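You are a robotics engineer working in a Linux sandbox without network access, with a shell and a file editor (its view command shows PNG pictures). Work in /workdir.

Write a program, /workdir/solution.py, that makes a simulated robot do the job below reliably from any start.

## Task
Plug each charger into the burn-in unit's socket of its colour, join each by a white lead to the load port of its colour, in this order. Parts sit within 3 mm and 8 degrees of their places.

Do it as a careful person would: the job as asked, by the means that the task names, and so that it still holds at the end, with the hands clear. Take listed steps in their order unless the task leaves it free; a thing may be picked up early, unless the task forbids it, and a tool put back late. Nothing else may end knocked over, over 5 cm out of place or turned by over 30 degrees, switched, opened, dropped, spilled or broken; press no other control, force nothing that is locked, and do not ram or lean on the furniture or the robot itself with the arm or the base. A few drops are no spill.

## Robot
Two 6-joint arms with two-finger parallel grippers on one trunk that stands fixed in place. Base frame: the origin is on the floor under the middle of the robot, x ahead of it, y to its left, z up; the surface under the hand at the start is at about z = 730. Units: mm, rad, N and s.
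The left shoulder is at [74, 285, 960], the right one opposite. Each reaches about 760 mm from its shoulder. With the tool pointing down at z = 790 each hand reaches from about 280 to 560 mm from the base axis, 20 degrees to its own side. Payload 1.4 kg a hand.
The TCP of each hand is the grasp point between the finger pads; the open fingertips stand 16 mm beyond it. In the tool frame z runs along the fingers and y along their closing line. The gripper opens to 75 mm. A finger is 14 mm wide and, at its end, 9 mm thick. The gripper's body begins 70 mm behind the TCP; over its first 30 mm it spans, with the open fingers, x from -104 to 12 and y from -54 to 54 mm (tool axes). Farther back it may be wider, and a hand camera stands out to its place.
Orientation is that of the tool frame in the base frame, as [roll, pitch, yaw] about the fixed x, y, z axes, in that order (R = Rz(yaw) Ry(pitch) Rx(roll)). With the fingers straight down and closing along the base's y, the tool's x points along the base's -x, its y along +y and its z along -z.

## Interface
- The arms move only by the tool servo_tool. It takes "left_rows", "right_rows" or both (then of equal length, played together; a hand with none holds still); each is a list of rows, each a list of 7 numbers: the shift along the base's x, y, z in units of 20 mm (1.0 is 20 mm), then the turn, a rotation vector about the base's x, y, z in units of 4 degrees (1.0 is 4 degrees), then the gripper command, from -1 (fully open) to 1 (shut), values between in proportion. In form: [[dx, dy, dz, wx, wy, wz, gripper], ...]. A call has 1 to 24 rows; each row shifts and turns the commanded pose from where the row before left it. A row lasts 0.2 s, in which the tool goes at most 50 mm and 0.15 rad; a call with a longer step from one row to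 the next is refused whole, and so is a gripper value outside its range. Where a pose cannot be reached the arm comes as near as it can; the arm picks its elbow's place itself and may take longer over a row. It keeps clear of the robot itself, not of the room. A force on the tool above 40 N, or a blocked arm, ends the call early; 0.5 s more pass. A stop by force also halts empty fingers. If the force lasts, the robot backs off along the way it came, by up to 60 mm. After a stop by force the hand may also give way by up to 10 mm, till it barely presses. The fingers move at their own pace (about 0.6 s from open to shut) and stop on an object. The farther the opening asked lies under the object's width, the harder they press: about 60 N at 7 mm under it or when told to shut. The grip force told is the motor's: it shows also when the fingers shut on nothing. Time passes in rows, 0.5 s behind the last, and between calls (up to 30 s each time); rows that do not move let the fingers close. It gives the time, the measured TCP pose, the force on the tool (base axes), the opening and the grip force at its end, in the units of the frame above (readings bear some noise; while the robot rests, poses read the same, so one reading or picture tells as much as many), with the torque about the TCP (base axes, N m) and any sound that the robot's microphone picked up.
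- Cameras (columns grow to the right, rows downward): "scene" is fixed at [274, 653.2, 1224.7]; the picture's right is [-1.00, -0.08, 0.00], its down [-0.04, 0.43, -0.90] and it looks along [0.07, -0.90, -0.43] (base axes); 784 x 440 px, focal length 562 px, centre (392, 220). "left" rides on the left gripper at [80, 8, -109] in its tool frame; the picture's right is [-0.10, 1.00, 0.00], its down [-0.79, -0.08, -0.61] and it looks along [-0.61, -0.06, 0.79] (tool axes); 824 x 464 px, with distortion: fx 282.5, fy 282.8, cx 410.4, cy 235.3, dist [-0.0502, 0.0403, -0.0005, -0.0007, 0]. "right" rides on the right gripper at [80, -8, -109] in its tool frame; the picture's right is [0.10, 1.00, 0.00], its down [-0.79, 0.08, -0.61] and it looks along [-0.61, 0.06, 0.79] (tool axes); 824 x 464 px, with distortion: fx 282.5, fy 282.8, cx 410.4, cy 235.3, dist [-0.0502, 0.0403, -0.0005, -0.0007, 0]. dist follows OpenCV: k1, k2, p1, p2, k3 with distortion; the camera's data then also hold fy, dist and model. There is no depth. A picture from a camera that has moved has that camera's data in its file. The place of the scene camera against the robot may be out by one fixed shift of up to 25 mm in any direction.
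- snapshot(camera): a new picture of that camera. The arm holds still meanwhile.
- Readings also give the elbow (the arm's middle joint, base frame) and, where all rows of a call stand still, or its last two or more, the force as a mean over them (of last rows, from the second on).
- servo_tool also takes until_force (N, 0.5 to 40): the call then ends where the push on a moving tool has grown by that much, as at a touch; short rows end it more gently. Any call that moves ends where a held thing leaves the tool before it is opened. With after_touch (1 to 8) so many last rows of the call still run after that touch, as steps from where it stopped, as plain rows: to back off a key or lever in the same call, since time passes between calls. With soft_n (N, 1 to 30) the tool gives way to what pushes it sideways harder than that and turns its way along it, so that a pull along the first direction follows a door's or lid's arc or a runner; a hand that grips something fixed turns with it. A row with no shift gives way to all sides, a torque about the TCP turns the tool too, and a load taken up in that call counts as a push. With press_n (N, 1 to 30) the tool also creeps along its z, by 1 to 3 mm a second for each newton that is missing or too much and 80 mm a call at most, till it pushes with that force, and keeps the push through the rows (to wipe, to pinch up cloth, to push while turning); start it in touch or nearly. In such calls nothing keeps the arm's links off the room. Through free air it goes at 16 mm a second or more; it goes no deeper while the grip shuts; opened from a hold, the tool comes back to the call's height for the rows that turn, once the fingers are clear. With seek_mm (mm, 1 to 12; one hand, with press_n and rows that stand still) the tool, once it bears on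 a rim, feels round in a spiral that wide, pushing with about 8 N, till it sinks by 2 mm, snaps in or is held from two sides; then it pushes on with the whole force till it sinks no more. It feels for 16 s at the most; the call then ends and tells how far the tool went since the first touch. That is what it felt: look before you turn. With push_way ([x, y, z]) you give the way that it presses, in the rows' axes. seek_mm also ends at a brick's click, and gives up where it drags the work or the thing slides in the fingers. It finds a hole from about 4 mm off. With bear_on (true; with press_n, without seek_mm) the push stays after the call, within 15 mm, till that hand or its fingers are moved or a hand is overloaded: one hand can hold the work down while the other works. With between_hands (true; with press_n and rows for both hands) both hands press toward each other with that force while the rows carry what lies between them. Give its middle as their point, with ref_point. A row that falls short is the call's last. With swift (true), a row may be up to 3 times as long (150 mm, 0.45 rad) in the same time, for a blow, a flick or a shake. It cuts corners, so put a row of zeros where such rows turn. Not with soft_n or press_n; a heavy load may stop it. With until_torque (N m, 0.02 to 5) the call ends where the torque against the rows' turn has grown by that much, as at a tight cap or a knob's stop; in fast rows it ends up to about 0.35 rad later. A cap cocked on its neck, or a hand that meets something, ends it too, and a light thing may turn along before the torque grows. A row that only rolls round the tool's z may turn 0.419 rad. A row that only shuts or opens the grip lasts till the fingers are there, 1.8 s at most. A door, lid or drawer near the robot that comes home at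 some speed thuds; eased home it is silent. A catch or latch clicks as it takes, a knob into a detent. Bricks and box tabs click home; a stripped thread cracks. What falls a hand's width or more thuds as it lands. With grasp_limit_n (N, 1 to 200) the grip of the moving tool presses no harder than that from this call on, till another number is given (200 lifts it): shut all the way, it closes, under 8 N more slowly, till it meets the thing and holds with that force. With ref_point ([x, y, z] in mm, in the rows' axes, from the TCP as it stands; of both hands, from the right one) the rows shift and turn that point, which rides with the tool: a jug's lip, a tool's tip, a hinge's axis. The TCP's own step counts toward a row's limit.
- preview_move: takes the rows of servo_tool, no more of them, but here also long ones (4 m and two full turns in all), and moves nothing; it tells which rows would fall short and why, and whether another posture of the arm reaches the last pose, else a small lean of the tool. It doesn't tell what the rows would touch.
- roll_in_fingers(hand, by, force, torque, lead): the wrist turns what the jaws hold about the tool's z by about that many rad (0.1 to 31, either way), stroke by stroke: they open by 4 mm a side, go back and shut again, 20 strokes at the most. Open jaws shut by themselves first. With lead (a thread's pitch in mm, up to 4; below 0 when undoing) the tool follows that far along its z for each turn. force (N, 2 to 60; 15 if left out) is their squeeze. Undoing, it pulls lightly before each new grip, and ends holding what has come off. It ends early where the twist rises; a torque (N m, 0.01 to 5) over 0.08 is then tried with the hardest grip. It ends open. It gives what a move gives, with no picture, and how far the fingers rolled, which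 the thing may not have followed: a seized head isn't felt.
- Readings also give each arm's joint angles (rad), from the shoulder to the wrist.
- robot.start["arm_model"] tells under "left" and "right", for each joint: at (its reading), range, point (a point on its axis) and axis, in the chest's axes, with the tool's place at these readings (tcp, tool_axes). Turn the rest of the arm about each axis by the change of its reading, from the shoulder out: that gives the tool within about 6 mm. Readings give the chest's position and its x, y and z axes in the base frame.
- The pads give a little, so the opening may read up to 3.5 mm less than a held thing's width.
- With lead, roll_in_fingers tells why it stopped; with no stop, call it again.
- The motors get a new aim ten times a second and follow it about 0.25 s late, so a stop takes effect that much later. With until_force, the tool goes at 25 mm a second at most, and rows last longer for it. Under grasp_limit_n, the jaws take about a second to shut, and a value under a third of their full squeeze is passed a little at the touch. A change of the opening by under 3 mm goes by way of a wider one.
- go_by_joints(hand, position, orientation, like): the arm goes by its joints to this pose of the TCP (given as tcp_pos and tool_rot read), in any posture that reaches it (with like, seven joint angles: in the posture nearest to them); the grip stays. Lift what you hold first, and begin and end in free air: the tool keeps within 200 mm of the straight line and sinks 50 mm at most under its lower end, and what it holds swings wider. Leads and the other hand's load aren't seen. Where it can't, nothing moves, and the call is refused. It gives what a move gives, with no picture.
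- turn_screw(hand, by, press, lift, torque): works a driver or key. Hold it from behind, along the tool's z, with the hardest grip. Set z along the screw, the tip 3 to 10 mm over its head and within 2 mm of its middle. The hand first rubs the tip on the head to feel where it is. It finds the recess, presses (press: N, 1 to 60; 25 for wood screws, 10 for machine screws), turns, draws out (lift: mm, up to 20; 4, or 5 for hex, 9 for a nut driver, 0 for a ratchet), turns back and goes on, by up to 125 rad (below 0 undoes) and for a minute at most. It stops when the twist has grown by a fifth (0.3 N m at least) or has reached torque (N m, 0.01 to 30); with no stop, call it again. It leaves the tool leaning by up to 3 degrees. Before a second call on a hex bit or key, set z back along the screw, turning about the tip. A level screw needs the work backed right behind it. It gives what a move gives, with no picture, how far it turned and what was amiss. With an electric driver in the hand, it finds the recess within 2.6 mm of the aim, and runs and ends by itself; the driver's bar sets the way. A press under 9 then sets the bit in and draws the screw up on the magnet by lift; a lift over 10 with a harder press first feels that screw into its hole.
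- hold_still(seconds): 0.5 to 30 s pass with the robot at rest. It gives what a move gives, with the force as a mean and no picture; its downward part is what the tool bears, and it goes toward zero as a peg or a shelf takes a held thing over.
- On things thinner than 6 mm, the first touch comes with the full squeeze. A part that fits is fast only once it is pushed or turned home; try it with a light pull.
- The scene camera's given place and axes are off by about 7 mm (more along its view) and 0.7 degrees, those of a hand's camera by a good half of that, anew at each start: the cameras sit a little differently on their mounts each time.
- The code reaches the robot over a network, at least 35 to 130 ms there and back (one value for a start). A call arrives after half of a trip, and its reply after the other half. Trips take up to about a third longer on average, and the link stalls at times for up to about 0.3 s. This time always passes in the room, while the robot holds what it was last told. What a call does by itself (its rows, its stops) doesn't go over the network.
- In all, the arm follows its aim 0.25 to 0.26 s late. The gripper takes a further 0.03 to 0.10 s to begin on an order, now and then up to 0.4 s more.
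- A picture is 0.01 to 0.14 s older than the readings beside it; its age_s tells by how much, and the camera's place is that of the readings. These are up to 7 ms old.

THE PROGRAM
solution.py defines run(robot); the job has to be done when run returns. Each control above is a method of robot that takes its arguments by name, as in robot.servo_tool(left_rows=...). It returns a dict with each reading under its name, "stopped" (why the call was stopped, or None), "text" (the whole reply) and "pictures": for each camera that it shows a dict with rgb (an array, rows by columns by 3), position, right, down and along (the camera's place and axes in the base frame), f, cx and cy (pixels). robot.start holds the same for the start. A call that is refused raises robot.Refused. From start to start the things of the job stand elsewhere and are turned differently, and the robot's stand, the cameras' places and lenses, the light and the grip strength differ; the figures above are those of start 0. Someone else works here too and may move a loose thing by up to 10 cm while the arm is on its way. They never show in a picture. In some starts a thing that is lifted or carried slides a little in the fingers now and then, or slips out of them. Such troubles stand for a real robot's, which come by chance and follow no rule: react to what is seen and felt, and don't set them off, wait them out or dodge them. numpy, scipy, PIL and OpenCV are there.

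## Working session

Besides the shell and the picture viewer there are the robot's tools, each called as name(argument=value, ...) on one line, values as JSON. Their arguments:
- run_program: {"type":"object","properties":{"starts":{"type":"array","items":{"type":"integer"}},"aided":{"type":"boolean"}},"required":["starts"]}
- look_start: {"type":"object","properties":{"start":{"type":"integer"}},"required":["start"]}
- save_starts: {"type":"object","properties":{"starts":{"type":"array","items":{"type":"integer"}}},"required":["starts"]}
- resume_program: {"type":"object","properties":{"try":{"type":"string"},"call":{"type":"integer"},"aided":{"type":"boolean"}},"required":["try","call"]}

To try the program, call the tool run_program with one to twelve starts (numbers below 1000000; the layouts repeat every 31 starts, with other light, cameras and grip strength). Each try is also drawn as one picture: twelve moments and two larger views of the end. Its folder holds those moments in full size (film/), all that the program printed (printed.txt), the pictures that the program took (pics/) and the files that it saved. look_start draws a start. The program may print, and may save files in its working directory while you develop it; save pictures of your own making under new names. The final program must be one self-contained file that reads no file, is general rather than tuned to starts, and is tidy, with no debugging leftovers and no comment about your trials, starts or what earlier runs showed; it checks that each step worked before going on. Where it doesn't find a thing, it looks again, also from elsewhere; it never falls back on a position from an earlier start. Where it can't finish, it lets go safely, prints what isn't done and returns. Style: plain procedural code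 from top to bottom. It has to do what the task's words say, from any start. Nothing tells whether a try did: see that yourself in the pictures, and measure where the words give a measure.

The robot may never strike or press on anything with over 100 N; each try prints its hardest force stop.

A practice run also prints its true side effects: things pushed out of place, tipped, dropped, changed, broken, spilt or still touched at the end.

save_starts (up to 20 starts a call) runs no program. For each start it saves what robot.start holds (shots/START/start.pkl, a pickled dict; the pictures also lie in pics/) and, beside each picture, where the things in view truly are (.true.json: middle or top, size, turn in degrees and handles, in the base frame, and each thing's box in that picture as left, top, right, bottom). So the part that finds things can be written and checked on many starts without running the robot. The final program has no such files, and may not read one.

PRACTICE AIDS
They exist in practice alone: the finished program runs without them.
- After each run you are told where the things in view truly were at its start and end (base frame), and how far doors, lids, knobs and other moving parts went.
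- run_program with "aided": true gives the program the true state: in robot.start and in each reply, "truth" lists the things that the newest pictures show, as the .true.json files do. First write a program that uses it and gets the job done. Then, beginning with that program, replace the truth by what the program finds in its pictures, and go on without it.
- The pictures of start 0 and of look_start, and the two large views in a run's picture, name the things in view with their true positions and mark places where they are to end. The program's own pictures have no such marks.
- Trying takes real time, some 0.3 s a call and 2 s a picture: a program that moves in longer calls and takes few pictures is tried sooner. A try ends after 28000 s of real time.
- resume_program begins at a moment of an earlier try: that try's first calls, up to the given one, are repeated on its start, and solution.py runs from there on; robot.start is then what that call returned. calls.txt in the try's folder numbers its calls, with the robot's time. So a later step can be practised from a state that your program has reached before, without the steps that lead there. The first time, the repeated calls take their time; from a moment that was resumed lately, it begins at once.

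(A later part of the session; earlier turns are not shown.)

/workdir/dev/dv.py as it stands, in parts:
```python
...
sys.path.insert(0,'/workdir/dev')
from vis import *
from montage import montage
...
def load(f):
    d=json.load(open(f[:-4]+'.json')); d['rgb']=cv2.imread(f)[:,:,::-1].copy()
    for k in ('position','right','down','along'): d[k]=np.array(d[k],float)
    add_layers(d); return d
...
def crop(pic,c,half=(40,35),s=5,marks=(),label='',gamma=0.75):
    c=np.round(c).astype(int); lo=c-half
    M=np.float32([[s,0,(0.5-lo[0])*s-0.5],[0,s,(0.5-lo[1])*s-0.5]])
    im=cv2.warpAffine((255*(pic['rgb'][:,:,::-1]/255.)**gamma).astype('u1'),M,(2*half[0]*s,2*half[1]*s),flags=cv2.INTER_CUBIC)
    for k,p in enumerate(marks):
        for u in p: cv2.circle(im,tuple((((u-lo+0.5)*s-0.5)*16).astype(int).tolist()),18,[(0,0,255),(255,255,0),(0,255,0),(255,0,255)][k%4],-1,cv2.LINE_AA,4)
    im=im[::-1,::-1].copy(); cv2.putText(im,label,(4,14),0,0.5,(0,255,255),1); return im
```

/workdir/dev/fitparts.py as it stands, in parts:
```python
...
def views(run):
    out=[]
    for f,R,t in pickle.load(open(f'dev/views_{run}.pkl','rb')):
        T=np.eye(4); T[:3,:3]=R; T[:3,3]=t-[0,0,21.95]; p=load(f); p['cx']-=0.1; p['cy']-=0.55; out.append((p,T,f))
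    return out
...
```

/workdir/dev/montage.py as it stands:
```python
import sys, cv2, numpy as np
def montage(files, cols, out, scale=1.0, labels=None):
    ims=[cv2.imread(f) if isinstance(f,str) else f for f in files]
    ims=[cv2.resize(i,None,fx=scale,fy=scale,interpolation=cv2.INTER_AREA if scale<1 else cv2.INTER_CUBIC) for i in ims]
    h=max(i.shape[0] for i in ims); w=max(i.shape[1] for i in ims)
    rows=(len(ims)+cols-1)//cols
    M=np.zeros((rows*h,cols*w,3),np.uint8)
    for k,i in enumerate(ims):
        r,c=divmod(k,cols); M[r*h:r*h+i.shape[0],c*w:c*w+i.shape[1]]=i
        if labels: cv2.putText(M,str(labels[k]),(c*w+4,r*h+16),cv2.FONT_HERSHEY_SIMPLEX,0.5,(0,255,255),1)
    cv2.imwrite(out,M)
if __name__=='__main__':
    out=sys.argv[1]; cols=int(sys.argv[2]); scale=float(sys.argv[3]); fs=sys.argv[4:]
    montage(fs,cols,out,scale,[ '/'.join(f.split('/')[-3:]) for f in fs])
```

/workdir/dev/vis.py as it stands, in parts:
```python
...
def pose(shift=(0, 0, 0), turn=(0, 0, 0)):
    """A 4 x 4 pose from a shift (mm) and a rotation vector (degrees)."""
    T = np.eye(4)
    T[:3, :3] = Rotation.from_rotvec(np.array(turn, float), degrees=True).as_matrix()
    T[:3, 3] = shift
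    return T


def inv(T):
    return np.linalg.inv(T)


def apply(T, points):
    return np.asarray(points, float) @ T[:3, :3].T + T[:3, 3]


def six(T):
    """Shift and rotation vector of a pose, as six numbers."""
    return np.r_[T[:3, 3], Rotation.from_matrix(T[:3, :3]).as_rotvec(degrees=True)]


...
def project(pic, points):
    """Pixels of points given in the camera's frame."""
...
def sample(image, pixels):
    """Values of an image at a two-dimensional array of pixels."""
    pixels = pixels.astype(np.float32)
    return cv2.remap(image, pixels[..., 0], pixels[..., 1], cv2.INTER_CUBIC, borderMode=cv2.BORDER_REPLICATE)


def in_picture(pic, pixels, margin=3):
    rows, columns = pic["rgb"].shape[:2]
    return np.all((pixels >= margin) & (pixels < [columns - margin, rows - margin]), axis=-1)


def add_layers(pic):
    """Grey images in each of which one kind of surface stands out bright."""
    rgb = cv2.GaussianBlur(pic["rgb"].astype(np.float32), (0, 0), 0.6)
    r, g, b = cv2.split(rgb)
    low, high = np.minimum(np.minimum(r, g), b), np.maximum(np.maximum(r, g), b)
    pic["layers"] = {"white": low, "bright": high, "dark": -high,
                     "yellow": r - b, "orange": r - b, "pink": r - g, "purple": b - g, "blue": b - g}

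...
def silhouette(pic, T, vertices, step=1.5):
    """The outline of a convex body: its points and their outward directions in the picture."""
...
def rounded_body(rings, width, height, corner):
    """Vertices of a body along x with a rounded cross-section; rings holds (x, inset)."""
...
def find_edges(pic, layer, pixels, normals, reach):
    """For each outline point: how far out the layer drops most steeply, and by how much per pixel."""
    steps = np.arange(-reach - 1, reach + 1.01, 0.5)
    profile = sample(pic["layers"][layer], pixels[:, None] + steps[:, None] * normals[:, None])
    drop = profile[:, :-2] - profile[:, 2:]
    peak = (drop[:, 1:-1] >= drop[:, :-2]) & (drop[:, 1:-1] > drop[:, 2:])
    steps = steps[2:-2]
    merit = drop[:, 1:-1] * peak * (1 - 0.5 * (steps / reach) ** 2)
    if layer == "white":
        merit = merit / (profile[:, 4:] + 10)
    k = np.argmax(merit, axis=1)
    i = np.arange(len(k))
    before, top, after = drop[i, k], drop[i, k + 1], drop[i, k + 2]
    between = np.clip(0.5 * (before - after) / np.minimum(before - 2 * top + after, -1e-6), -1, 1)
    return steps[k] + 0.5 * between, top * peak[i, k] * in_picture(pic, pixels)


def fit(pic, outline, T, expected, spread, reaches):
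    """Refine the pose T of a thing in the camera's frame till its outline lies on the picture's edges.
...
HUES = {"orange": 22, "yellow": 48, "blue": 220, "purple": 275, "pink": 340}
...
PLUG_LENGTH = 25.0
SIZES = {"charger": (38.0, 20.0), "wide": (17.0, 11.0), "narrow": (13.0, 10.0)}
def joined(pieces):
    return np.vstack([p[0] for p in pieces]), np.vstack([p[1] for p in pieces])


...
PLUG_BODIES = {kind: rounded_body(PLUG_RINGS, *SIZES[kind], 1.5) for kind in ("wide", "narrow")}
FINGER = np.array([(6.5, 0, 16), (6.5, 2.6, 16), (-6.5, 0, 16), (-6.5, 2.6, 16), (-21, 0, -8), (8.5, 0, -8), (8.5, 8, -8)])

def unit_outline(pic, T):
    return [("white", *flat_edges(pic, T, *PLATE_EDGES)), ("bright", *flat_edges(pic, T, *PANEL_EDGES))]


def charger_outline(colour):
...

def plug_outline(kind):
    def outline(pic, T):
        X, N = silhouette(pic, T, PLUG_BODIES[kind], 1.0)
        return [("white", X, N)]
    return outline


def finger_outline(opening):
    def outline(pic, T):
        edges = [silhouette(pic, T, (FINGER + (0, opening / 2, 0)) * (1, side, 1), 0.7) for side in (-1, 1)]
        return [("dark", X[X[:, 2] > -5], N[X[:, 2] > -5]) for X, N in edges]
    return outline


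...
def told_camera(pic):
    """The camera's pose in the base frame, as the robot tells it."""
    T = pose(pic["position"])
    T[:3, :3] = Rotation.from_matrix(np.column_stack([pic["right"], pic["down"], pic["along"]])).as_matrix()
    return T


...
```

```bash
cd /workdir; for s in 2 4 10; do cut -c1-200 runs/013_start$s/out.txt; done; grep -h -E "left|origin" runs/013_start*/out.txt | cut -c1-170; python - <<'E'
import sys; sys.path.insert(0,'dev')
from dv import *
V=pickle.load(open('runs/013_start8/views.pkl','rb')); W=pickle.load(open('runs/013_start4/views.pkl','rb'))
montage([p['rgb'][::-1,::-1,::-1].copy() for p in (V[5],V[10],V[6],W[1],W[3],W[7])],2,'dev/m.png')
E
```

```text
-380 0 (np.float64(0.67), array([-3.25, -7.26,  6.35, -0.57,  0.32, -0.3 ])) 
-260 0 (np.float64(0.55), array([ 1.36,  2.44,  3.48, -0.15,  0.85,  0.38])) 
-140 0 (np.float64(0.57), array([1.06, 1.49, 2.08, 0.14, 0.62, 0.42])) 
-20 0 (np.float64(0.6), array([ 0.85, -1.74,  0.18,  0.18,  0.39,  0.18])) 
100 0 (np.float64(0.75), array([ 1.23,  1.79,  2.63,  0.52, -0.03,  0.18])) 
0 15 (np.float64(0.82), array([ 0.61,  1.75, -4.42,  0.21, -0.26, -0.33])) 
-170 15 (np.float64(0.84), array([-2.43,  1.85,  0.05, -0.65, -0.56, -0.51])) 
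-340 15 (np.float64(0.86), array([-3.3 ,  0.33, -1.71,  0.06, -0.97, -1.05])) 
left (np.float64(1.0), array([-0.08, -0.27, -0.07, -0.01,  0.02,  0.02])) [  81.93    7.78 -105.03  -28.46  -31.53   91.74] [  82.7    -7.6  -101.76  -30.68  -27.75   81.18] 
(np.float64(0.09), array([ -2.14,   0.19, -24.64,  -0.21,  -2.69,  -1.52])) 
origin [ 571.63 -112.46  726.29] [ 575.75 -109.08  734.39]
-380 0 (np.float64(0.6), array([ 3.58,  6.48, -1.3 , -0.15,  0.3 ,  0.76])) 
-260 0 (np.float64(0.56), array([-1.75, -1.94, -0.1 , -0.12, -0.46, -0.69])) 
-140 0 (np.float64(0.55), array([-0.19,  0.05,  0.3 , -0.1 , -0.8 , -0.34])) 
-20 0 (np.float64(0.67), array([-0.62, -0.34,  2.23, -0.13, -0.49, -0.32])) 
100 0 (np.float64(0.92), array([-1.35, -3.59, -0.15, -0.32, -0.09, -0.39])) 
0 15 (np.float64(0.84), array([-0.67,  1.21, -1.58,  0.46,  0.22,  0.37])) 
-170 15 (np.float64(0.85), array([ 2.19,  2.41, -1.02,  0.47,  0.31,  0.56])) 
-340 15 (np.float64(0.82), array([ 2.73,  1.08, -0.88,  0.15,  0.74,  1.13])) 
left (np.float64(0.97), array([-0.26, -0.36, -0.3 , -0.05,  0.03,  0.03])) [  83.76    7.37 -111.79  -28.46  -31.44   91.8 ] [  77.61   -5.41 -107.44  -30.65  -27.65   81.03] 
(np.float64(0.92), array([-3.51,  2.7 ,  7.99, -0.45,  1.52, -0.2 ])) 
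origin [ 519.99 -212.13  730.25] [ 529.75 -203.73  728.96]
-380 0 (np.float64(0.44), array([ 3.7 , 12.71,  3.34,  1.36, -0.14, -0.59])) 
-260 0 (np.float64(0.26), array([-8.86, 12.18, -7.85,  1.37,  0.66, -0.24])) 
-140 0 (np.float64(0.45), array([ 3.34, -9.23,  4.75, -1.68, -1.25, -0.84])) 
-20 0 (np.float64(0.64), array([ 1.66, -5.15,  5.06, -1.24, -0.59, -0.16])) 
100 0 (np.float64(0.86), array([-1.87, -7.13, -0.98, -1.02,  0.37, -0.28])) 
0 15 (np.float64(0.76), array([-0.77,  5.  , -3.54,  1.08,  0.08,  0.49])) 
-170 15 (np.float64(0.72), array([ 2.85,  4.  ,  2.  ,  1.03, -0.4 ,  0.46])) 
-340 15 (np.float64(0.67), array([ 4.53,  0.38, -2.55,  0.94,  0.36,  0.85])) 
left (np.float64(1.0), array([ 0.14,  0.3 , -0.1 ,  0.12,  0.  , -0.  ])) [  84.02    2.89 -109.85  -28.51  -31.37   91.82] [  74.57   -7.5  -105.11  -30.71  -27.79   81.35] 
(np.float64(0.69), array([ 2.54,  2.13, -5.11, -0.85, -1.29, -1.67])) 
origin [ 571.78 -213.34  731.86] [ 569.05 -219.47  733.58]
left (np.float64(1.0), array([ 0.14,  0.3 , -0.1 ,  0.12,  0.  , -0.  ])) [  84.02    2.89 -109.85  -28.51  -31.37   91.82] [  74.57   -7.5  -105.11  -30.71  -27.79   81.
origin [ 571.78 -213.34  731.86] [ 569.05 -219.47  733.58]
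left (np.float64(0.94), array([ 0.39, -0.6 ,  0.12, -0.1 , -0.06, -0.  ])) [  85.02    6.71 -109.56  -28.53  -31.47   91.82] [  80.95   -5.87 -105.76  -30.7   -27.85   81
origin [ 570.53 -110.14  726.71] [ 562.61 -128.08  737.93]
left (np.float64(0.99), array([ 0.04,  0.1 ,  0.12,  0.01, -0.01, -0.01])) [  86.81   10.86 -111.15  -28.55  -31.38   91.79] [  88.51   -7.4  -107.06  -30.76  -27.67   81
origin [ 569.54 -114.12  726.25] [ 562.43 -122.42  727.56]
left (np.float64(1.0), array([-0.08, -0.27, -0.07, -0.01,  0.02,  0.02])) [  81.93    7.78 -105.03  -28.46  -31.53   91.74] [  82.7    -7.6  -101.76  -30.68  -27.75   81.
origin [ 571.63 -112.46  726.29] [ 575.75 -109.08  734.39]
left (np.float64(1.0), array([ 0.09, -0.08,  0.08,  0.03,  0.  , -0.  ])) [  84.7     3.9  -108.68  -28.46  -31.38   91.75] [  79.5    -8.56 -107.49  -30.7   -27.72   81.
origin [ 567.02 -106.6   732.09] [ 567.29 -116.74  730.55]
left (np.float64(0.97), array([-0.26, -0.36, -0.3 , -0.05,  0.03,  0.03])) [  83.76    7.37 -111.79  -28.46  -31.44   91.8 ] [  77.61   -5.41 -107.44  -30.65  -27.65   81
origin [ 519.99 -212.13  730.25] [ 529.75 -203.73  728.96]
left (np.float64(1.0), array([-0.16,  0.45,  0.47, -0.01,  0.03, -0.03])) [  77.98    9.18 -103.9   -28.37  -31.34   91.62] [  84.28   -7.76 -108.75  -30.6   -27.71   81.
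origin [ 567.94 -160.87  729.56] [ 583.12 -146.5   728.23]
left (np.float64(0.95), array([ 0.06,  0.19,  0.2 ,  0.03, -0.  , -0.02])) [  81.23   10.27 -104.61  -28.51  -31.4    91.75] [  83.59   -6.45 -108.14  -30.59  -27.64   80
origin [ 518.52 -212.81  732.78] [ 519.74 -214.63  731.28]
left (np.float64(1.0), array([ 0.  ,  0.9 ,  0.56,  0.08,  0.  , -0.06])) [  79.54    8.88 -111.32  -28.56  -31.34   91.89] [  79.42   -5.89 -104.75  -30.49  -27.82   80.
origin [ 568.7  -111.91  728.17] [ 571.92 -108.96  730.01]
left (np.float64(1.0), array([ 0.03, -0.  , -0.06,  0.05,  0.01,  0.02])) [  80.27    3.77 -107.65  -28.5   -31.34   91.79] [  76.88   -7.27 -108.8   -30.64  -27.68   81.
origin [ 568.54 -110.96  729.86] [ 571.29 -115.64  724.92]
```

View /workdir/dev/m.png

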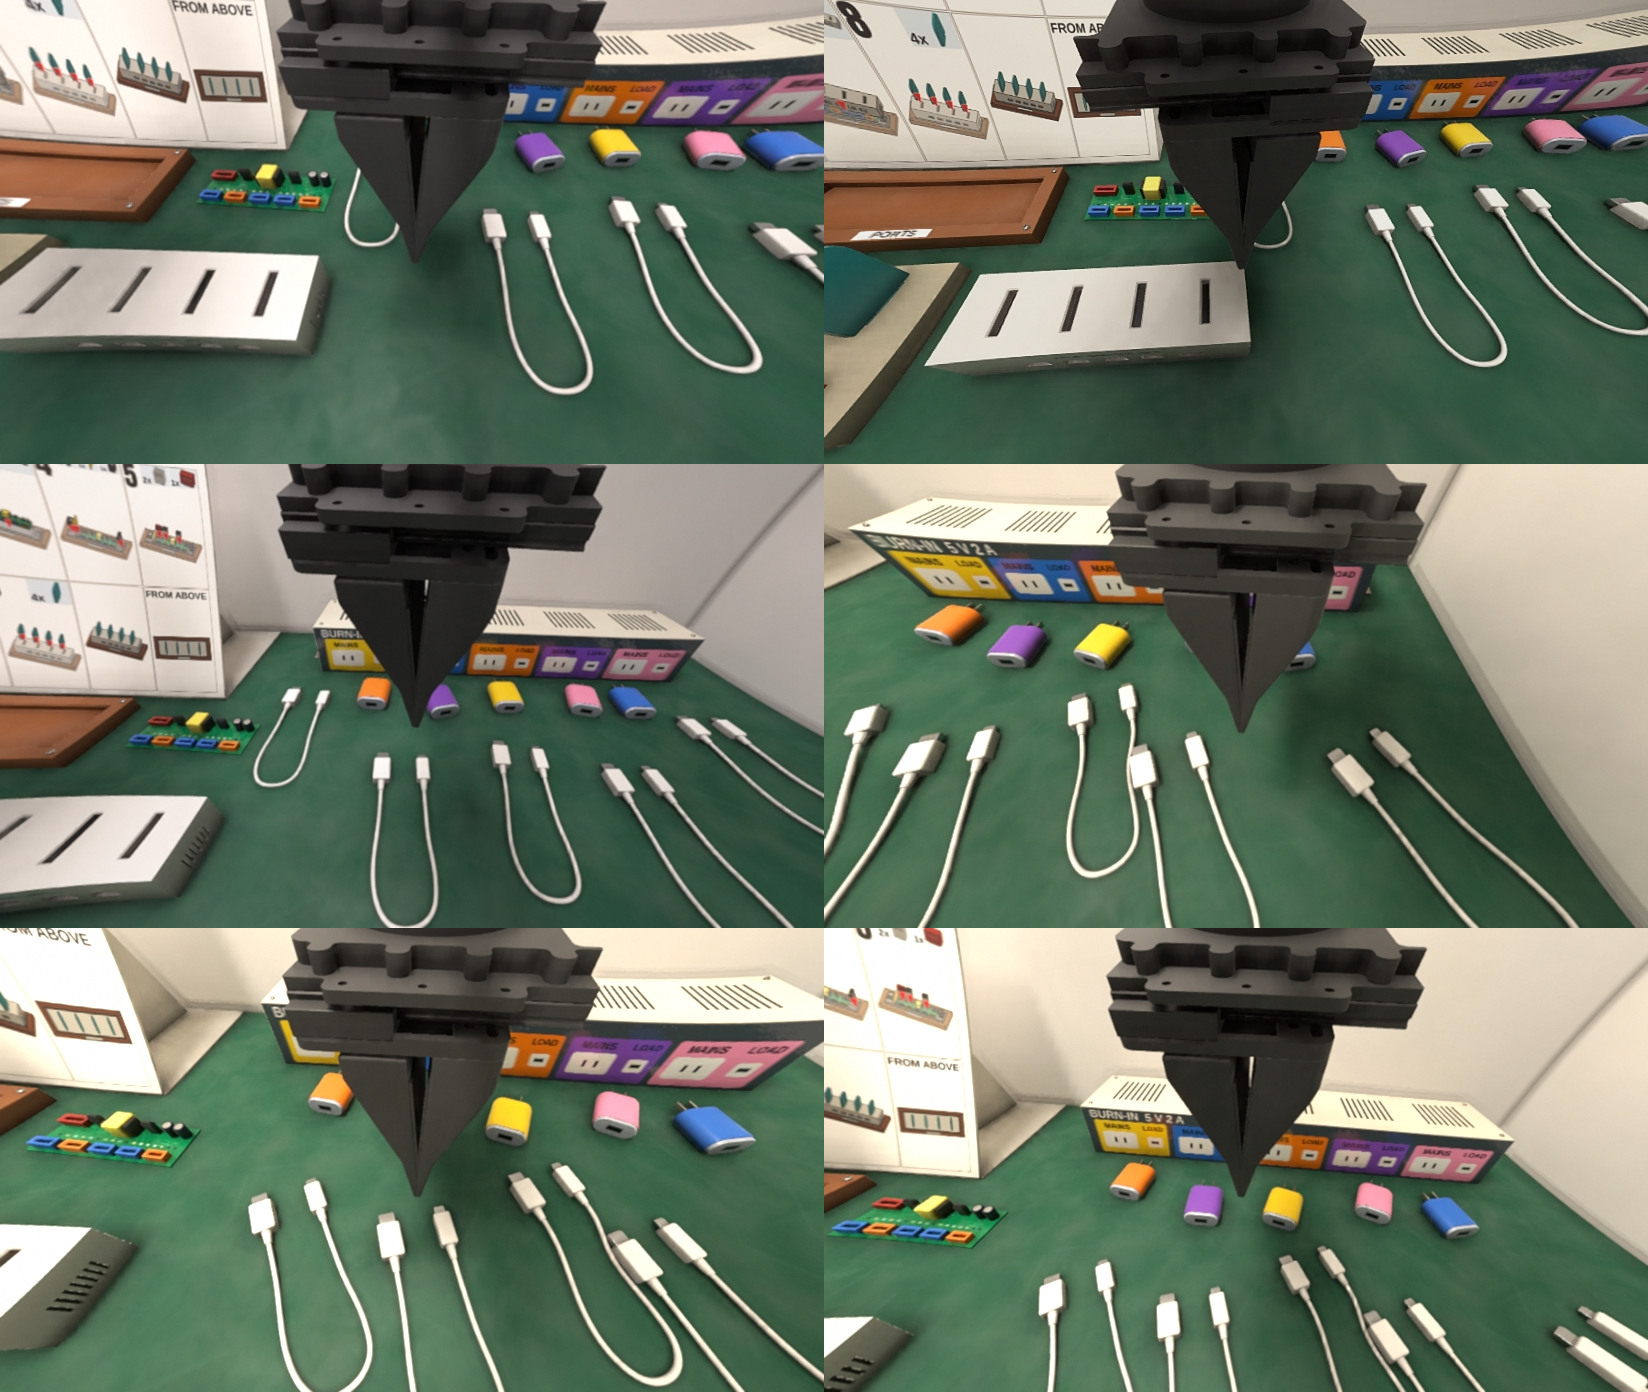

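```bash
cd /workdir; python - <<'E'
s=open('dev/vis.py').read()
s=s.replace('''def plug_outline(kind):
    def outline(pic, T):
        X, N = silhouette(pic, T, PLUG_BODIES[kind], 1.0)
        return [("white", X, N)]
    return outline
''','''def plug_outline(kind):
    def outline(pic, T):
        pieces = [silhouette(pic, T, body, 1.2) for body in (PLUG_BODIES[kind], PLUG_TIPS[kind], PLUG_TAIL)]
        pixels = [project(pic, apply(T, X)) for X, N in pieces]
        edges = []
        for k, (X, N) in enumerate(pieces):
            free = X[:, 0] > -PLUG_LENGTH - 8
            for j in {0, 1, 2} - {k}:
                free &= np.max(pixels[k] @ pieces[j][1].T - np.sum(pixels[j] * pieces[j][1], 1), axis=1) > 1
            edges.append((X[free], N[free]))
        return [("white", *joined(edges))]
    return outline
''')
s=s.replace('''FINGER = np''','''PLUG_TIPS = {"wide": rounded_body([(0, 0), (10, 0)], 12, 4.5, 0.3), "narrow": rounded_body([(0, 0), (7, 0)], 8.3, 2.5, 1.2)}
PLUG_TAIL = rounded_body([(-PLUG_LENGTH, 0), (-PLUG_LENGTH - 10, 0.9)], 7, 7, 3.5)
FINGER = np''')
open('dev/vis.py','w').write(s)
E
cat > dev/find.py <<'E'

# ---------------------------------------------------------------- finding things on the table

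MAP_CORNER = np.array([-380, -400])
MAP_POINTS = np.dstack(np.mgrid[0:380, 0:840]) + MAP_CORNER
MAP_SIZE = MAP_POINTS.shape[:2]


def top_view(pic, image, height):
    """An image laid onto a level plane: one cell a millimetre, rows along the unit's x, columns along its y."""
    points = apply(inv(pic["camera"]), np.dstack([MAP_POINTS, np.full(MAP_SIZE, height)]))
    pixels = project(pic, points)
    seen = in_picture(pic, pixels) & (np.linalg.norm(points, axis=2) < np.minimum(2.2 * points[..., 2], 480))
    return sample(np.float32(image), pixels) * seen


def paleness(pic):
    """From 0 on the mat and on coloured things to 1 on white ones, whatever the light."""
    surround = cv2.medianBlur(np.uint8(pic["layers"]["bright"]), 61).astype(np.float32)
    usual = np.median(surround[:150])
    return np.clip(pic["layers"]["white"] / np.clip(surround, 0.6 * usual, 1.3 * usual) - 0.7, 0, 1)


def lying(kind, x, y, heading):
    return pose((x, y, SIZES[kind][1] / 2), (0, 0, heading))


def heading_of(T):
    return np.degrees(np.arctan2(T[1, 0], T[0, 0]))


def fit_lying(pic, outline, place, reaches):
    """A lying thing's pose in the unit's frame, starting from a guess, and how well it fits."""
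    expected = inv(pic["camera"]) @ place
    T, share = fit(pic, outline, expected, expected, (15, 15, 0.5, 0.5, 0.5, 12), reaches)
    return pic["camera"] @ T, share


def plug_pattern(heading):
    """What a plug and the first of its cable look like from above, about the middle of its body."""
    x, y = np.moveaxis(np.dstack(np.mgrid[-36:37, -36:37]) @ pose(turn=(0, 0, heading))[:2, :2], 2, 0)
    y = np.abs(y)
    body, cable = (np.abs(x) < 12) & (y < 5.5), (x < -13) & (x > -32) & (y < 2.5)
    around = (np.abs(x) < 12) & (y > 12) & (y < 16) | (x < -19) & (x > -32) & (y > 6) & (y < 11) | (x > 26) & (x < 34) & (y < 6)
    return np.float32(0.65 * body / body.sum() + 0.35 * cable / cable.sum() - 0.7 * around / around.sum())


def find_plugs(pic):
    """The plugs that lie in view, each as a dict of kind, pose and share."""
    pale = top_view(pic, paleness(pic), 5)
    matches = np.array([cv2.filter2D(pale, -1, plug_pattern(heading)) for heading in range(0, 360, 10)])
    best = matches.max(0)
    found = []
    for i, j in np.argwhere((best > 0.5) & (best == cv2.dilate(best, np.ones((13, 13))))):
        heading = 10 * np.argmax(matches[:, i, j])
        fits = []
        for kind in ("wide", "narrow"):
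            guess = lying(kind, *MAP_POINTS[i, j], heading) @ pose((PLUG_LENGTH / 2, 0, 0))
            fits.append((*fit_lying(pic, plug_outline(kind), guess, (5, 4, 3, 2, 1.5)), kind))
        T, share, kind = max(fits, key=lambda f: f[1])
        found.append({"kind": kind, "pose": T, "share": share, "other":min(f[1] for f in fits), "match":best[i,j]})
    return found


def hue_offset(rgb, hue):
    hsv = cv2.cvtColor(np.float32(rgb), cv2.COLOR_RGB2HSV)
    return np.where(hsv[..., 1] > 0.2, np.abs((hsv[..., 0] - hue + 180) % 360 - 180), 180)


def find_chargers(pic, colour):
    """The chargers of a colour that lie in view."""
    patches = top_view(pic, hue_offset(pic["rgb"], HUES[colour]) < 16, 14) > 0.5
    patches = cv2.morphologyEx(np.uint8(patches & (MAP_POINTS[..., 0] < -8)), cv2.MORPH_OPEN, np.ones((9, 9)))
    count, labels, stats, middles = cv2.connectedComponentsWithStats(patches)
    found = []
    for area, middle in zip(stats[1:, cv2.CC_STAT_AREA], middles[1:]):
        if 700 < area < 4000:
            guesses = [lying("charger", *(middle[::-1] + MAP_CORNER), heading) @ pose((20, 0, 0)) for heading in range(0, 360, 30)]
            T, share = max((fit_lying(pic, charger_outline(colour), guess, (6, 4, 3, 2, 1.5)) for guess in guesses), key=lambda f: f[1])
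            found.append({"kind": "charger", "colour": colour, "pose": T, "share": share,"area":area})
    return found
E
python - <<'E'
s=open('/workdir/dev/dv.py').read()
s=s.replace("from vis import *","exec(open('/workdir/dev/vis.py').read()); exec(open('/workdir/dev/find.py').read())")
open('/workdir/dev/dv.py','w').write(s)
E
cat > dev/t8.py <<'E'
import sys; sys.path.insert(0,'dev')
from dv import *
import time
s=sys.argv[1]
V=pickle.load(open('runs/013_start%s/views.pkl'%s,'rb'))
ims=[]
for k in map(int,sys.argv[2:]):
    p=V[k]; add_layers(p); t=time.time()
    F=find_plugs(p); t1=time.time()
    C=sum((find_chargers(p,c) for c in HUES),[])
    print(k,'%.1f %.1f'%(t1-t,time.time()-t1))
    im=cv2.cvtColor(np.uint8(np.clip(top_view(p,paleness(p),5),0,1)*200),cv2.COLOR_GRAY2BGR)[::-1,::-1].copy()
    for f in F+C:
        a,b=[(int(839-(q[1]+400)),int(379-(q[0]+380))) for q in apply(f['pose'],[(0,0,0),(-25,0,0)])]
        cv2.arrowedLine(im,b,a,{'wide':(0,0,255),'narrow':(0,255,0),'charger':(255,128,0)}[f['kind']],1)
        cv2.putText(im,'%d/%d/%d'%(f['share']*100,f.get('other',0)*100,f.get('match',0)*100),(a[0]-25,a[1]-12+(f['kind']=='narrow')*50),0,0.35,(0,255,255),1)
    ims.append(im)
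montage(ims,2,'dev/m.png')
E
python dev/t8.py 4 1 2 3 6 7 8
```

```text
1 4.4 2.2
2 4.2 2.8
3 5.1 3.9
6 5.4 3.3
7 3.7 3.0
8 4.3 3.2
```

View /workdir/dev/m.png

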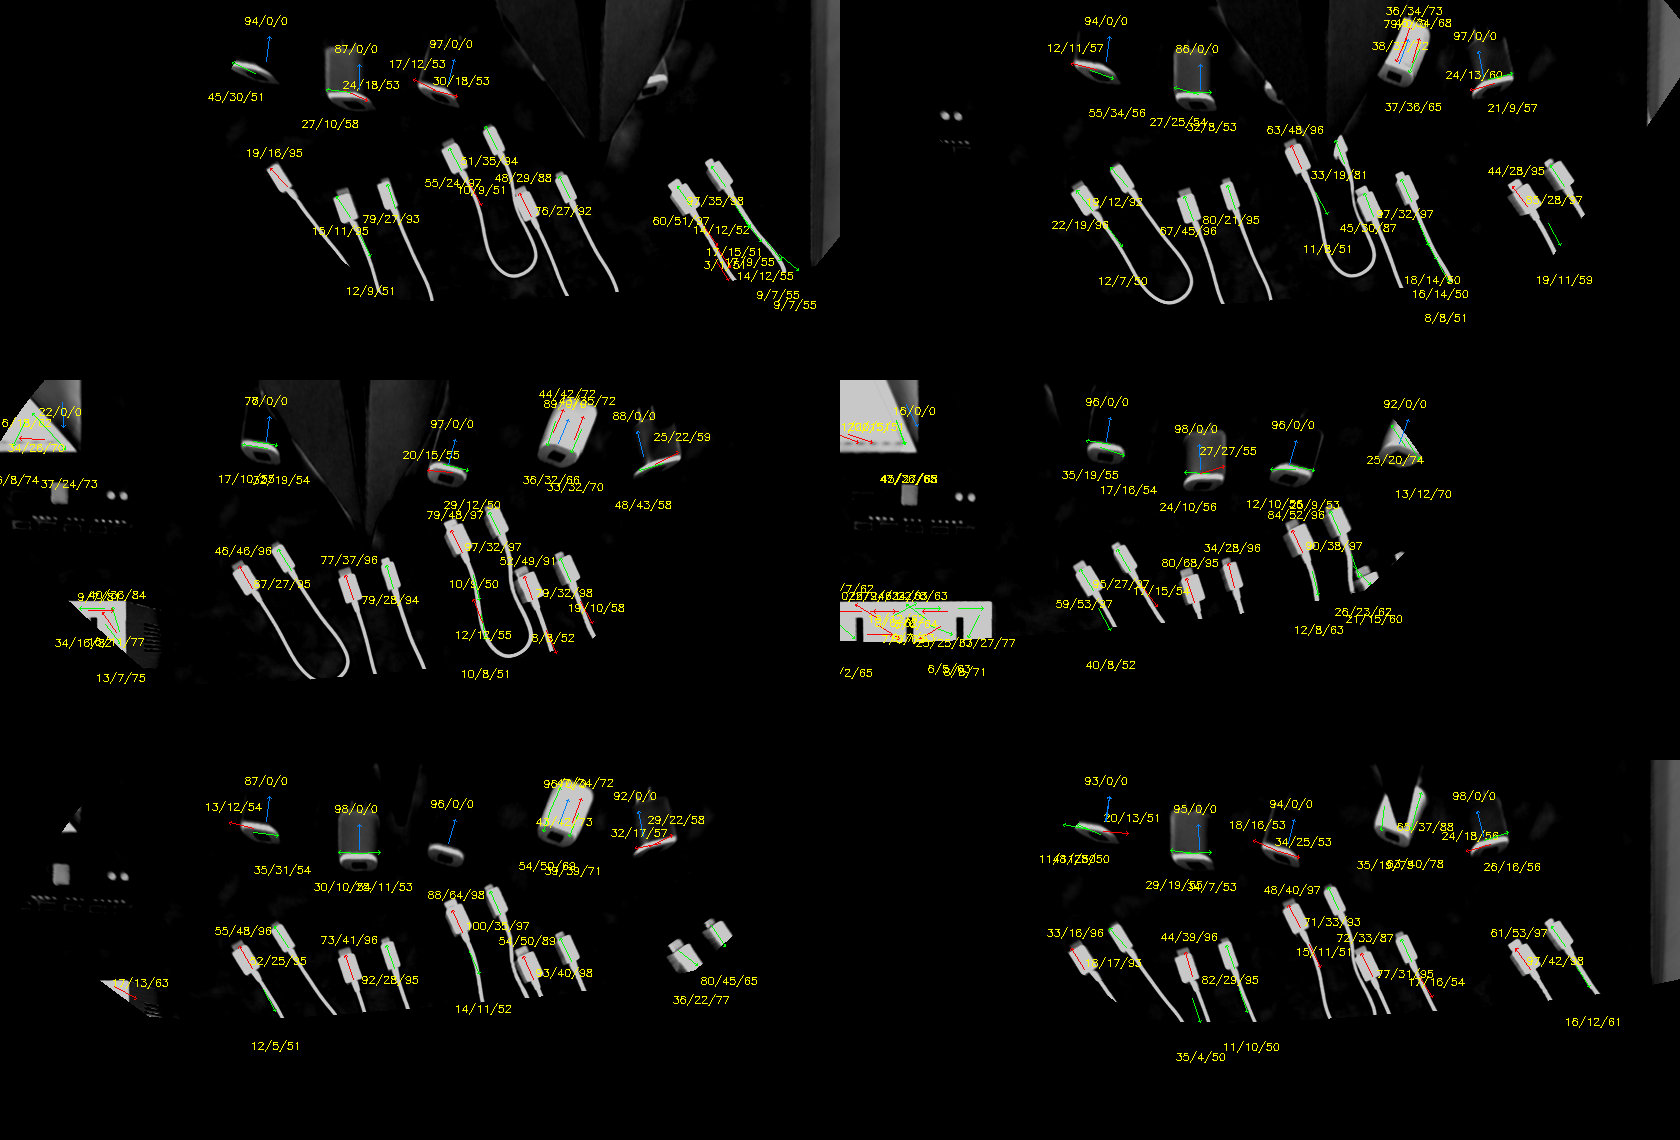

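```bash
cd /workdir; sed -i 's/(best > 0.5)/(best > 0.78)/' dev/find.py; cat > dev/t9.py <<'E'
import sys; sys.path.insert(0,'dev')
from dv import *
s=sys.argv[1]
V=pickle.load(open('runs/013_start%s/views.pkl'%s,'rb'))
ims=[]
for k in map(int,sys.argv[2:]):
    p=V[k]; add_layers(p)
    for f in find_plugs(p):
        T=inv(p['camera'])@f['pose']
        X=plug_outline(f['kind'])(p,T)[0][1]
        ims.append(crop(p,project(p,apply(T,[(-12,0,0)]))[0],half=(33,33),s=4,marks=[project(p,apply(T,X[::2]))],label='%s %.2f %.2f'%(f['kind'],f['share'],f['other']),gamma=1))
montage(ims[:18],6,'dev/m.png')
E
python dev/t9.py 4 3 8
```

```text
(no output)
```

View /workdir/dev/m.png

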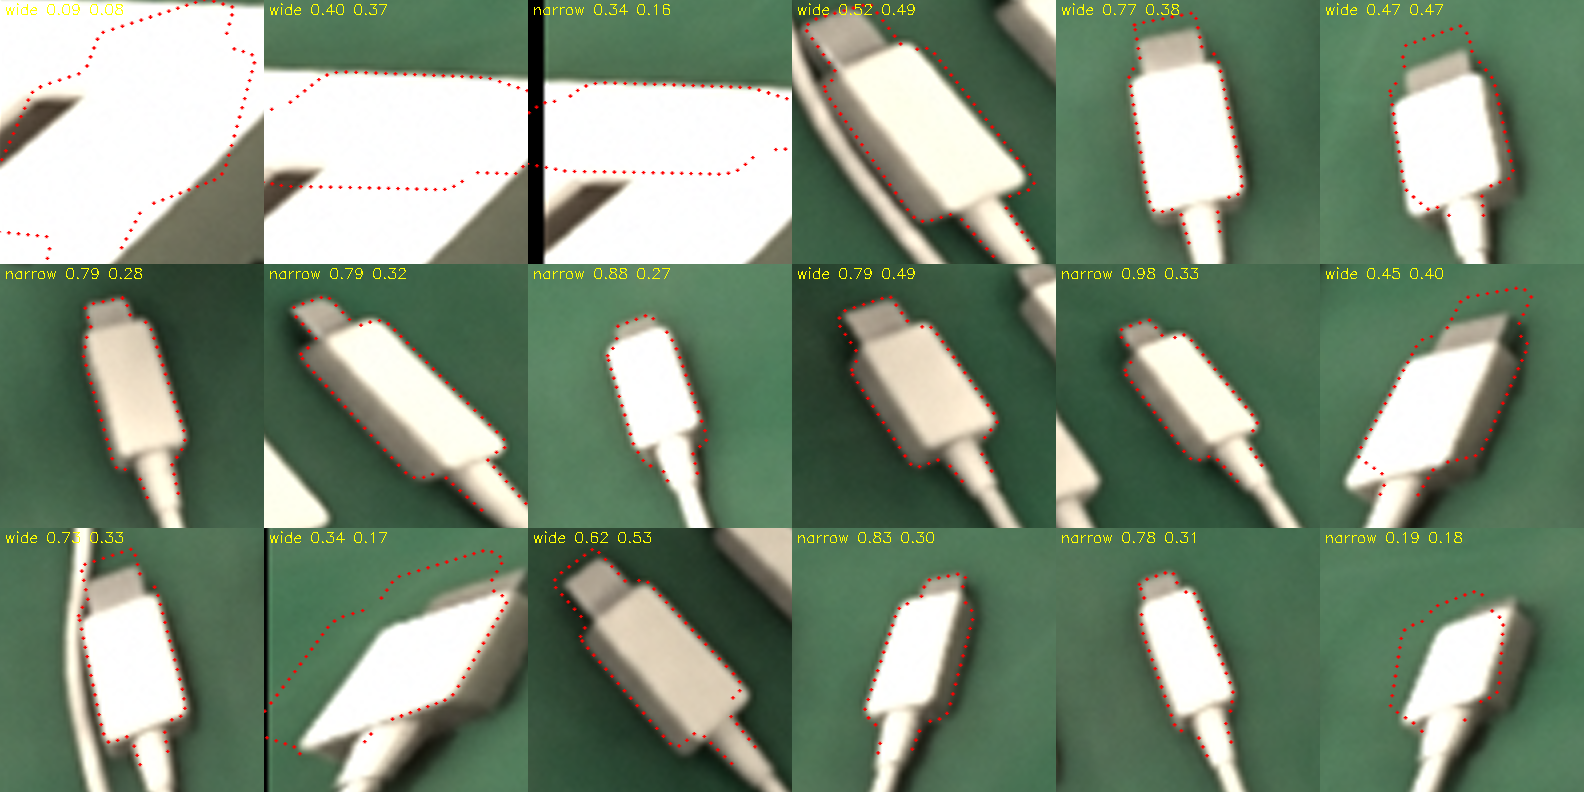

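```bash
cd /workdir; python - <<'E'
s=open('dev/vis.py').read()
s=s.replace('''    pic["layers"] = {"white": low,''','''    mat = np.median(r[:150] / (g[:150] + 1))
    pic["layers"] = {"white": low, "off mat": 2 * np.maximum(r - mat * g, 0),''')
s=s.replace('''if layer == "white":''','''if layer in ("white", "off mat"):''')
s=s.replace('''return [("white", *joined(edges))]''','''return [("off mat", *joined(edges))]''')
open('dev/vis.py','w').write(s)
E
cat > dev/t10.py <<'E'
import sys; sys.path.insert(0,'dev')
exec(open('dev/dv.py').read())
from scipy.optimize import least_squares
obs={'wide':[],'narrow':[]}
for s in (2,3,5,8,9,11):
  V=pickle.load(open('runs/013_start%s/views.pkl'%s,'rb'))
  for k in (2,3,4):
    p=V[k]; add_layers(p)
    for f in find_plugs(p):
        T=inv(p['camera'])@f['pose']
        if f['share']>0.6 and f['share']-f['other']>0.15 and np.linalg.norm(T[:3,3])<300: obs[f['kind']].append((p,T))
print({k:len(v) for k,v in obs.items()})
pickle.dump(obs,open('/tmp/obs.pkl','wb'))
E
cat > dev/t11.py <<'E'
import sys; sys.path.insert(0,'dev')
exec(open('dev/dv.py').read())
obs=pickle.load(open('/tmp/obs.pkl','rb'))
def setm(kind,v):
    global PLUG_TAIL
    L,W,H,tl,tw,th,r0,r1=v
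    PLUG_BODIES[kind]=rounded_body([(0,1.5),(-.45,.45),(-1.5,0),(1.5-L,0),(.45-L,.45),(-L,1.5)],W,H,1.5)
    PLUG_TIPS[kind]=rounded_body([(0,0),(tl,0)],tw,th,0.3 if kind=='wide' else 1.2)
    PLUG_TAIL=rounded_body([(-L,0),(-L-10,(r0-r1)/2)],r0,r0,r0/2)
def cost(kind,v,upd=False):
    setm(kind,v); c=0; n=0; o=plug_outline(kind); qs=[]
    for k,(p,T) in enumerate(obs[kind][:24]):
        T2,q=fit(p,o,T,T,(15,15,1,1,1,12),(3,2,2)); qs.append(q)
        if upd: obs[kind][k]=(p,T2)
        l,X,N=o(p,T2)[0]; sh,dr=find_edges(p,l,project(p,apply(T2,X)),N,3)
        c+=np.sum(np.minimum(sh**2,2)); n+=len(sh)
    return c/n,np.mean(qs)
for kind,v in (('wide',[25,17,11,8,12,4.5,7,5.2]),('narrow',[25,13,10,7,8.3,2.5,7,5.2])):
    v=np.array(v,float); cost(kind,v,True); print(kind,cost(kind,v,True))
    for it in range(2):
      for j in (3,0,1,2,4,6,7):
        d=np.eye(8)[j]*0.6; a,b,c=[cost(kind,v+t*d)[0] for t in (-1,0,1)]
        v+=d*np.clip((a-c)/(2*max(a+c-2*b,1e-4)),-2,2)
      print(v,cost(kind,v,True))
E
time python dev/t10.py; time python dev/t11.py
```

```text
{'wide': 10, 'narrow': 25}
wide (np.float64(0.2743772590078437), np.float64(0.8656431886825151))
[25.16 16.72 10.9   8.62 11.79  4.5   5.8   6.4 ] (np.float64(0.24520158693739105), np.float64(0.8843399438495156))
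[25.43 16.75 10.84  8.36 11.5   4.5   6.98  5.2 ] (np.float64(0.22258716698147207), np.float64(0.894036342829506))
narrow (np.float64(0.21738125975509612), np.float64(0.8713899281376819))
[25.15 12.8   9.96  6.31  7.64  2.5   6.9   5.33] (np.float64(0.1895012963813212), np.float64(0.8912768440945955))
[25.41 12.79  9.91  6.24  8.09  2.5   7.13  5.  ] (np.float64(0.18966028467680524), np.float64(0.8946545495938388))
real	0m44.560s
user	0m42.096s
sys	0m2.083s

real	0m47.793s
user	0m47.535s
sys	0m0.324s
```

```bash
cd /workdir; sed -i 's/(10, 0)\], 12, 4.5, 0.3)/(8.6, 0)], 11.8, 4.5, 0.3)/; s/(7, 0)\], 8.3, 2.5, 1.2)/(6.4, 0)], 8.2, 2.5, 1.2)/' dev/vis.py; sed -i 's/pale = top_view(pic, paleness(pic), 5)/pale = top_view(pic, paleness(pic), 7)/; s/(5, 4, 3, 2, 1.5)), kind/(6, 5, 4, 3, 2, 1.5)), kind/' dev/find.py
cat > dev/t12.py <<'E'
import sys; sys.path.insert(0,'dev')
exec(open('dev/dv.py').read())
from multiprocessing import Pool
cv2.setNumThreads(1)
def one(s):
  V=pickle.load(open('runs/013_start%s/views.pkl'%s,'rb')); groups=[]
  for k in range(1,9):
    p=V[k]; add_layers(p)
    for f in find_plugs(p):
        f['k']=k; c=apply(f['pose'],(-12,0,0))
        for g in groups:
            if np.linalg.norm(g[0]-c)<12: g[1].append(f); break
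        else: groups.append((c,[f]))
  out='start %d\n'%s
  for c,fs in sorted(groups,key=lambda g:-g[0][1]):
    if max(f['share'] for f in fs)>0.45: out+='%5d %5d %4d '%(c[0],c[1],heading_of(max(fs,key=lambda f:f['share'])['pose']))+' '.join('%d%s%d/%d'%(f['k'],f['kind'][0],f['share']*100,f['other']*100) for f in fs)+'\n'
  return out
for o in Pool(2).map(one,map(int,sys.argv[1:])): print(o,end='')
E
time python dev/t12.py 4 8 10 11
```

```text
start 4
 -202   188   31 2w88/43 3w95/49 4w89/38 5w59/38 6w85/35 7w93/36 8w93/39
 -180   153   31 1n80/21 2n80/30 3n93/37 4n96/32 5n57/29 6n96/35 7n94/28 8n83/35
 -210    87   17 1w84/37 2w85/66 3w95/36 4w87/55 5w56/43 6w89/59 7w95/35 8w84/43
 -197    47   17 1n92/27 2n91/31 3n87/31 4n93/35 6n95/37 7n98/30 8n91/32
 -161   -18   25 1w95/47 2w100/41 3w87/53 4w83/43 6w86/45 7w92/63 8w100/36
 -143   -56   25 1n73/25 2n33/21 3n92/34 4n95/35 6n95/41 7n98/37 8n96/37
 -205   -86   23 1w49/39 2w84/54 3w58/45 7w58/48 8w76/32
 -190  -127   24 1n100/31 2n94/35 3n93/35 7n92/37 8n97/28
  -50  -137  -15 8n80/30
 -200  -244 -144 1w84/62 2w49/38 7w90/48 8w84/57
 -176  -278   34 1n92/36 2n84/32 8n94/42
start 8
  -58   301    5 4w65/50
  -60   263    0 3n63/40 4n94/51 6w77/47
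  -68   230    0 6n59/35 7n89/32
 -185   165    5 2w51/49 3w72/44
 -174   154    4 4w75/40
 -178   141    2 5w97/32 6w98/45 7w86/47 8w79/50
 -182   118    4 2n65/27 3n93/31
 -176    99    2 5n98/28 6n95/33 7n88/28 8n83/28
 -173    26   -2 1w73/34 2w81/31
 -158    24   -4 3w55/48 4w66/41 5w89/33 6w84/41 7w79/49 8w84/48
 -157    -9   -2 4n72/28
 -175   -18   -2 1n82/31 2n84/30
 -159   -27   -4 5n88/33 6n91/36 7n82/30 8n92/36
 -187   -87    3 3w81/52 5w72/38
 -201   -94    4 1w88/43 2w75/42
 -184   -99    2 8w93/66
 -183  -112    2 4n34/20 6w90/28 7w98/45
  -51  -113    0 3w50/38
 -186  -126    4 3n75/31
 -198  -137    4 1n92/27
 -181  -142    2 6n98/40 7n100/38 8n70/37
 -110  -190    3 4n69/27
 -114  -223    3 2w77/63 3n50/36 4n43/17
 -102  -238    2 7w90/44 8w57/56
 -111  -262    3 2n70/21
 -100  -279    3 7n94/28 8n86/38
start 10
  -73   283  -21 2w54/47
  -81   265  -22 3w79/48 6w85/58 7w85/51
  -84   238  -23 2n79/34
  -97   225  -22 3n83/40 5n93/47 6n44/27 7n89/42
 -138   186  -31 2w68/45
 -149   173  -29 1w44/39 3w75/47 5w88/34 6w80/54 7w81/55 8w56/46
 -161   147  -31 2n76/41
 -170   134  -28 1n74/29 3n88/41 4n83/31 5n65/34 6n89/37 7n88/36 8n78/38
  -53    79   19 2n68/36
 -190    27   -4 1w88/44 2w63/54 3w60/34 4w89/39 5w82/28 6w90/52 7w95/43 8w83/56
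 -194   -13   -4 1n90/33 2n58/27 3n73/24 4n93/28 6n96/35 7n94/34 8n83/23
 -140  -107  -13 1w42/39 2w64/46 3w89/62 4w77/33 6w86/36 7w89/48 8w75/33
 -145  -151  -13 2n86/38 3n81/24 4n84/31 6n96/36 7n85/34 8n80/35
 -227  -191  -10 1w97/35 2w73/34 3w80/32 7w88/38 8w92/57
 -234  -232   -9 1n78/30 2n85/25 7n93/36 8n90/30
start 11
  -61   381  -87 6w45/42
 -181   246    7 3w51/44
 -184   232    5 2n51/45
 -195   224    3 4w84/43 6w86/64 7w86/47
 -180   200    3 3n62/35
 -192   183    2 4n81/35 5n98/34 6n73/27 7n85/35
 -165   141   12 3n67/57
 -178   115   12 2n59/31 4w77/40 5w90/36 6w100/44 7w84/66 8w79/44
 -174    92    5 3n79/33 5n94/30
 -190    85    6 4n29/23 6n81/36 7n93/33 8n92/36
 -155    23  -27 1w45/40
 -160     4  -27 2w60/42
 -164   -12  -28 4w95/48 5w74/59 6w100/47 7w83/69 8w84/44
 -180   -18  -31 1n54/44
 -180   -36  -33 2n89/47 5n71/30
 -175   -51  -32 3n94/30 4n73/33 6n80/38 7n98/36 8n86/43
 -127   -98  -26 1w49/46
 -127  -122  -26 3w100/53 4w80/68 5w64/47 6w96/65 7w82/45 8w88/46
 -149  -140  -26 1n79/41
 -147  -160  -26 3n87/36 4n90/30 6n85/26 7n98/37 8n93/39
 -189  -193  -26 1n71/60 2w100/44
 -188  -210  -27 3w97/50 4w65/40 6w97/38 7w100/40 8w89/41
 -215  -234  -26 1n92/35 2n100/31 7n98/31 8n73/31
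 -208  -247  -25 3n91/26
real	0m42.901s
user	1m18.579s
sys	0m2.607s
```

```bash
cd /workdir; cut -c1-100 runs/013_start8/out.txt | head -8; cut -c1-100 runs/013_start11/out.txt | head -8; cat > dev/t13.py <<'E'
import sys; sys.path.insert(0,'dev')
exec(open('dev/dv.py').read())
ims=[]
for s,k in ((8,1),(8,3),(11,2)):
    p=pickle.load(open('runs/013_start%s/views.pkl'%s,'rb'))[k]; add_layers(p); T=inv(p['camera'])
    print(six(told_camera(p)@T))
    ims.append(crop(p,(412,390),half=(412,74),s=2,marks=[project(p,apply(T,X)) for l,X,N in unit_outline(p,T)],gamma=1))
montage(ims,1,'dev/m.png')
for s in (8,11):
  for p in pickle.load(open('runs/013_start%s/views.pkl'%s,'rb'))[:9]: print(six(told_camera(p)@inv(p['camera'])))
E
python dev/t13.py
```

```text
-380 0 (np.float64(0.1), array([ -4.54,   8.31, -10.45,   0.97,  -3.65,   0.1 ])) 
-260 0 (np.float64(0.16), array([11.2 ,  8.41, -8.12,  1.65, -4.56,  0.56])) 
-140 0 (np.float64(0.23), array([ 3.66, 11.26, -2.04,  0.5 , -3.19,  1.02])) 
-20 0 (np.float64(0.16), array([  5.18,   2.25, -11.45,   0.14,  -4.29,  -0.92])) 
100 0 (np.float64(0.68), array([ 4.96, -8.54, -4.62, -0.27, -4.39, -0.79])) 
0 15 (np.float64(0.74), array([-0.73,  2.32, -1.7 ,  0.56,  0.9 ,  0.74])) 
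-170 15 (np.float64(0.77), array([-0.03,  3.83,  0.54,  0.24,  0.2 ,  0.65])) 
-340 15 (np.float64(0.78), array([ 4.24,  0.13, -2.08, -0.3 ,  0.38,  0.87])) 
-380 0 (np.float64(0.12), array([-16.19,  -8.27,  32.77,  -0.37,  -1.93,  -1.12])) 
-260 0 (np.float64(0.1), array([ -0.91, -11.1 ,   9.3 ,   0.15,  -3.47,   0.02])) 
-140 0 (np.float64(0.3), array([-2.28,  7.74,  0.03,  1.01, -0.89, -0.05])) 
-20 0 (np.float64(0.55), array([  6.45, -17.71,   7.93,  -1.52,  -1.21,  -0.86])) 
100 0 (np.float64(0.73), array([ 2.26, -4.46,  0.57,  0.06, -0.03, -0.02])) 
0 15 (np.float64(0.8), array([-0.79,  4.49, -4.22,  0.15,  0.72,  0.51])) 
-170 15 (np.float64(0.84), array([-2.93,  5.35,  1.15,  0.21, -0.47, -0.08])) 
-340 15 (np.float64(0.81), array([ 0.28,  1.97, -2.35,  0.6 , -0.6 , -0.28])) 
[ 567.89 -110.55  726.63   -2.89   -0.62    2.14]
[ 567.14 -109.76  738.82   -2.87   -0.64    2.14]
[ 568.05 -111.17  711.15   -2.14    2.1     2.05]
[ 564.6  -111.88  734.18   -2.75   -0.73    2.3 ]
[ 567.89 -110.55  726.63   -2.89   -0.62    2.14]
[ 567.66 -110.28  733.1    -2.93   -0.7     2.09]
[ 567.14 -109.76  738.82   -2.87   -0.64    2.14]
[ 566.6  -110.43  745.1    -2.86   -0.66    2.09]
[580.77 -87.79 735.35   1.08  -0.13   4.21]
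[576.22 -92.01 739.84   0.03  -0.75   4.04]
[564.14 -94.02 737.35  -0.68  -0.99   4.27]
[ 552.89 -101.67  729.29   -1.54   -0.78    4.48]
[ 562.39 -112.81  715.49   -2.17    2.16    2.16]
[ 566.86 -110.52  705.92   -2.17    2.24    2.21]
[ 568.05 -111.17  711.15   -2.14    2.1     2.05]
[ 564.04 -102.63  716.58   -1.35    1.29    2.65]
[ 569.36 -103.43  724.55    0.06    2.87    2.79]
[ 575.46 -105.08  727.7     0.02    2.87    2.76]
[ 569.59 -109.09  725.99   -0.71    2.52    2.59]
[ 558.64 -103.72  721.07   -0.4     2.46    2.85]
[552.69 -99.4  723.05   0.2    1.86   3.2 ]
```

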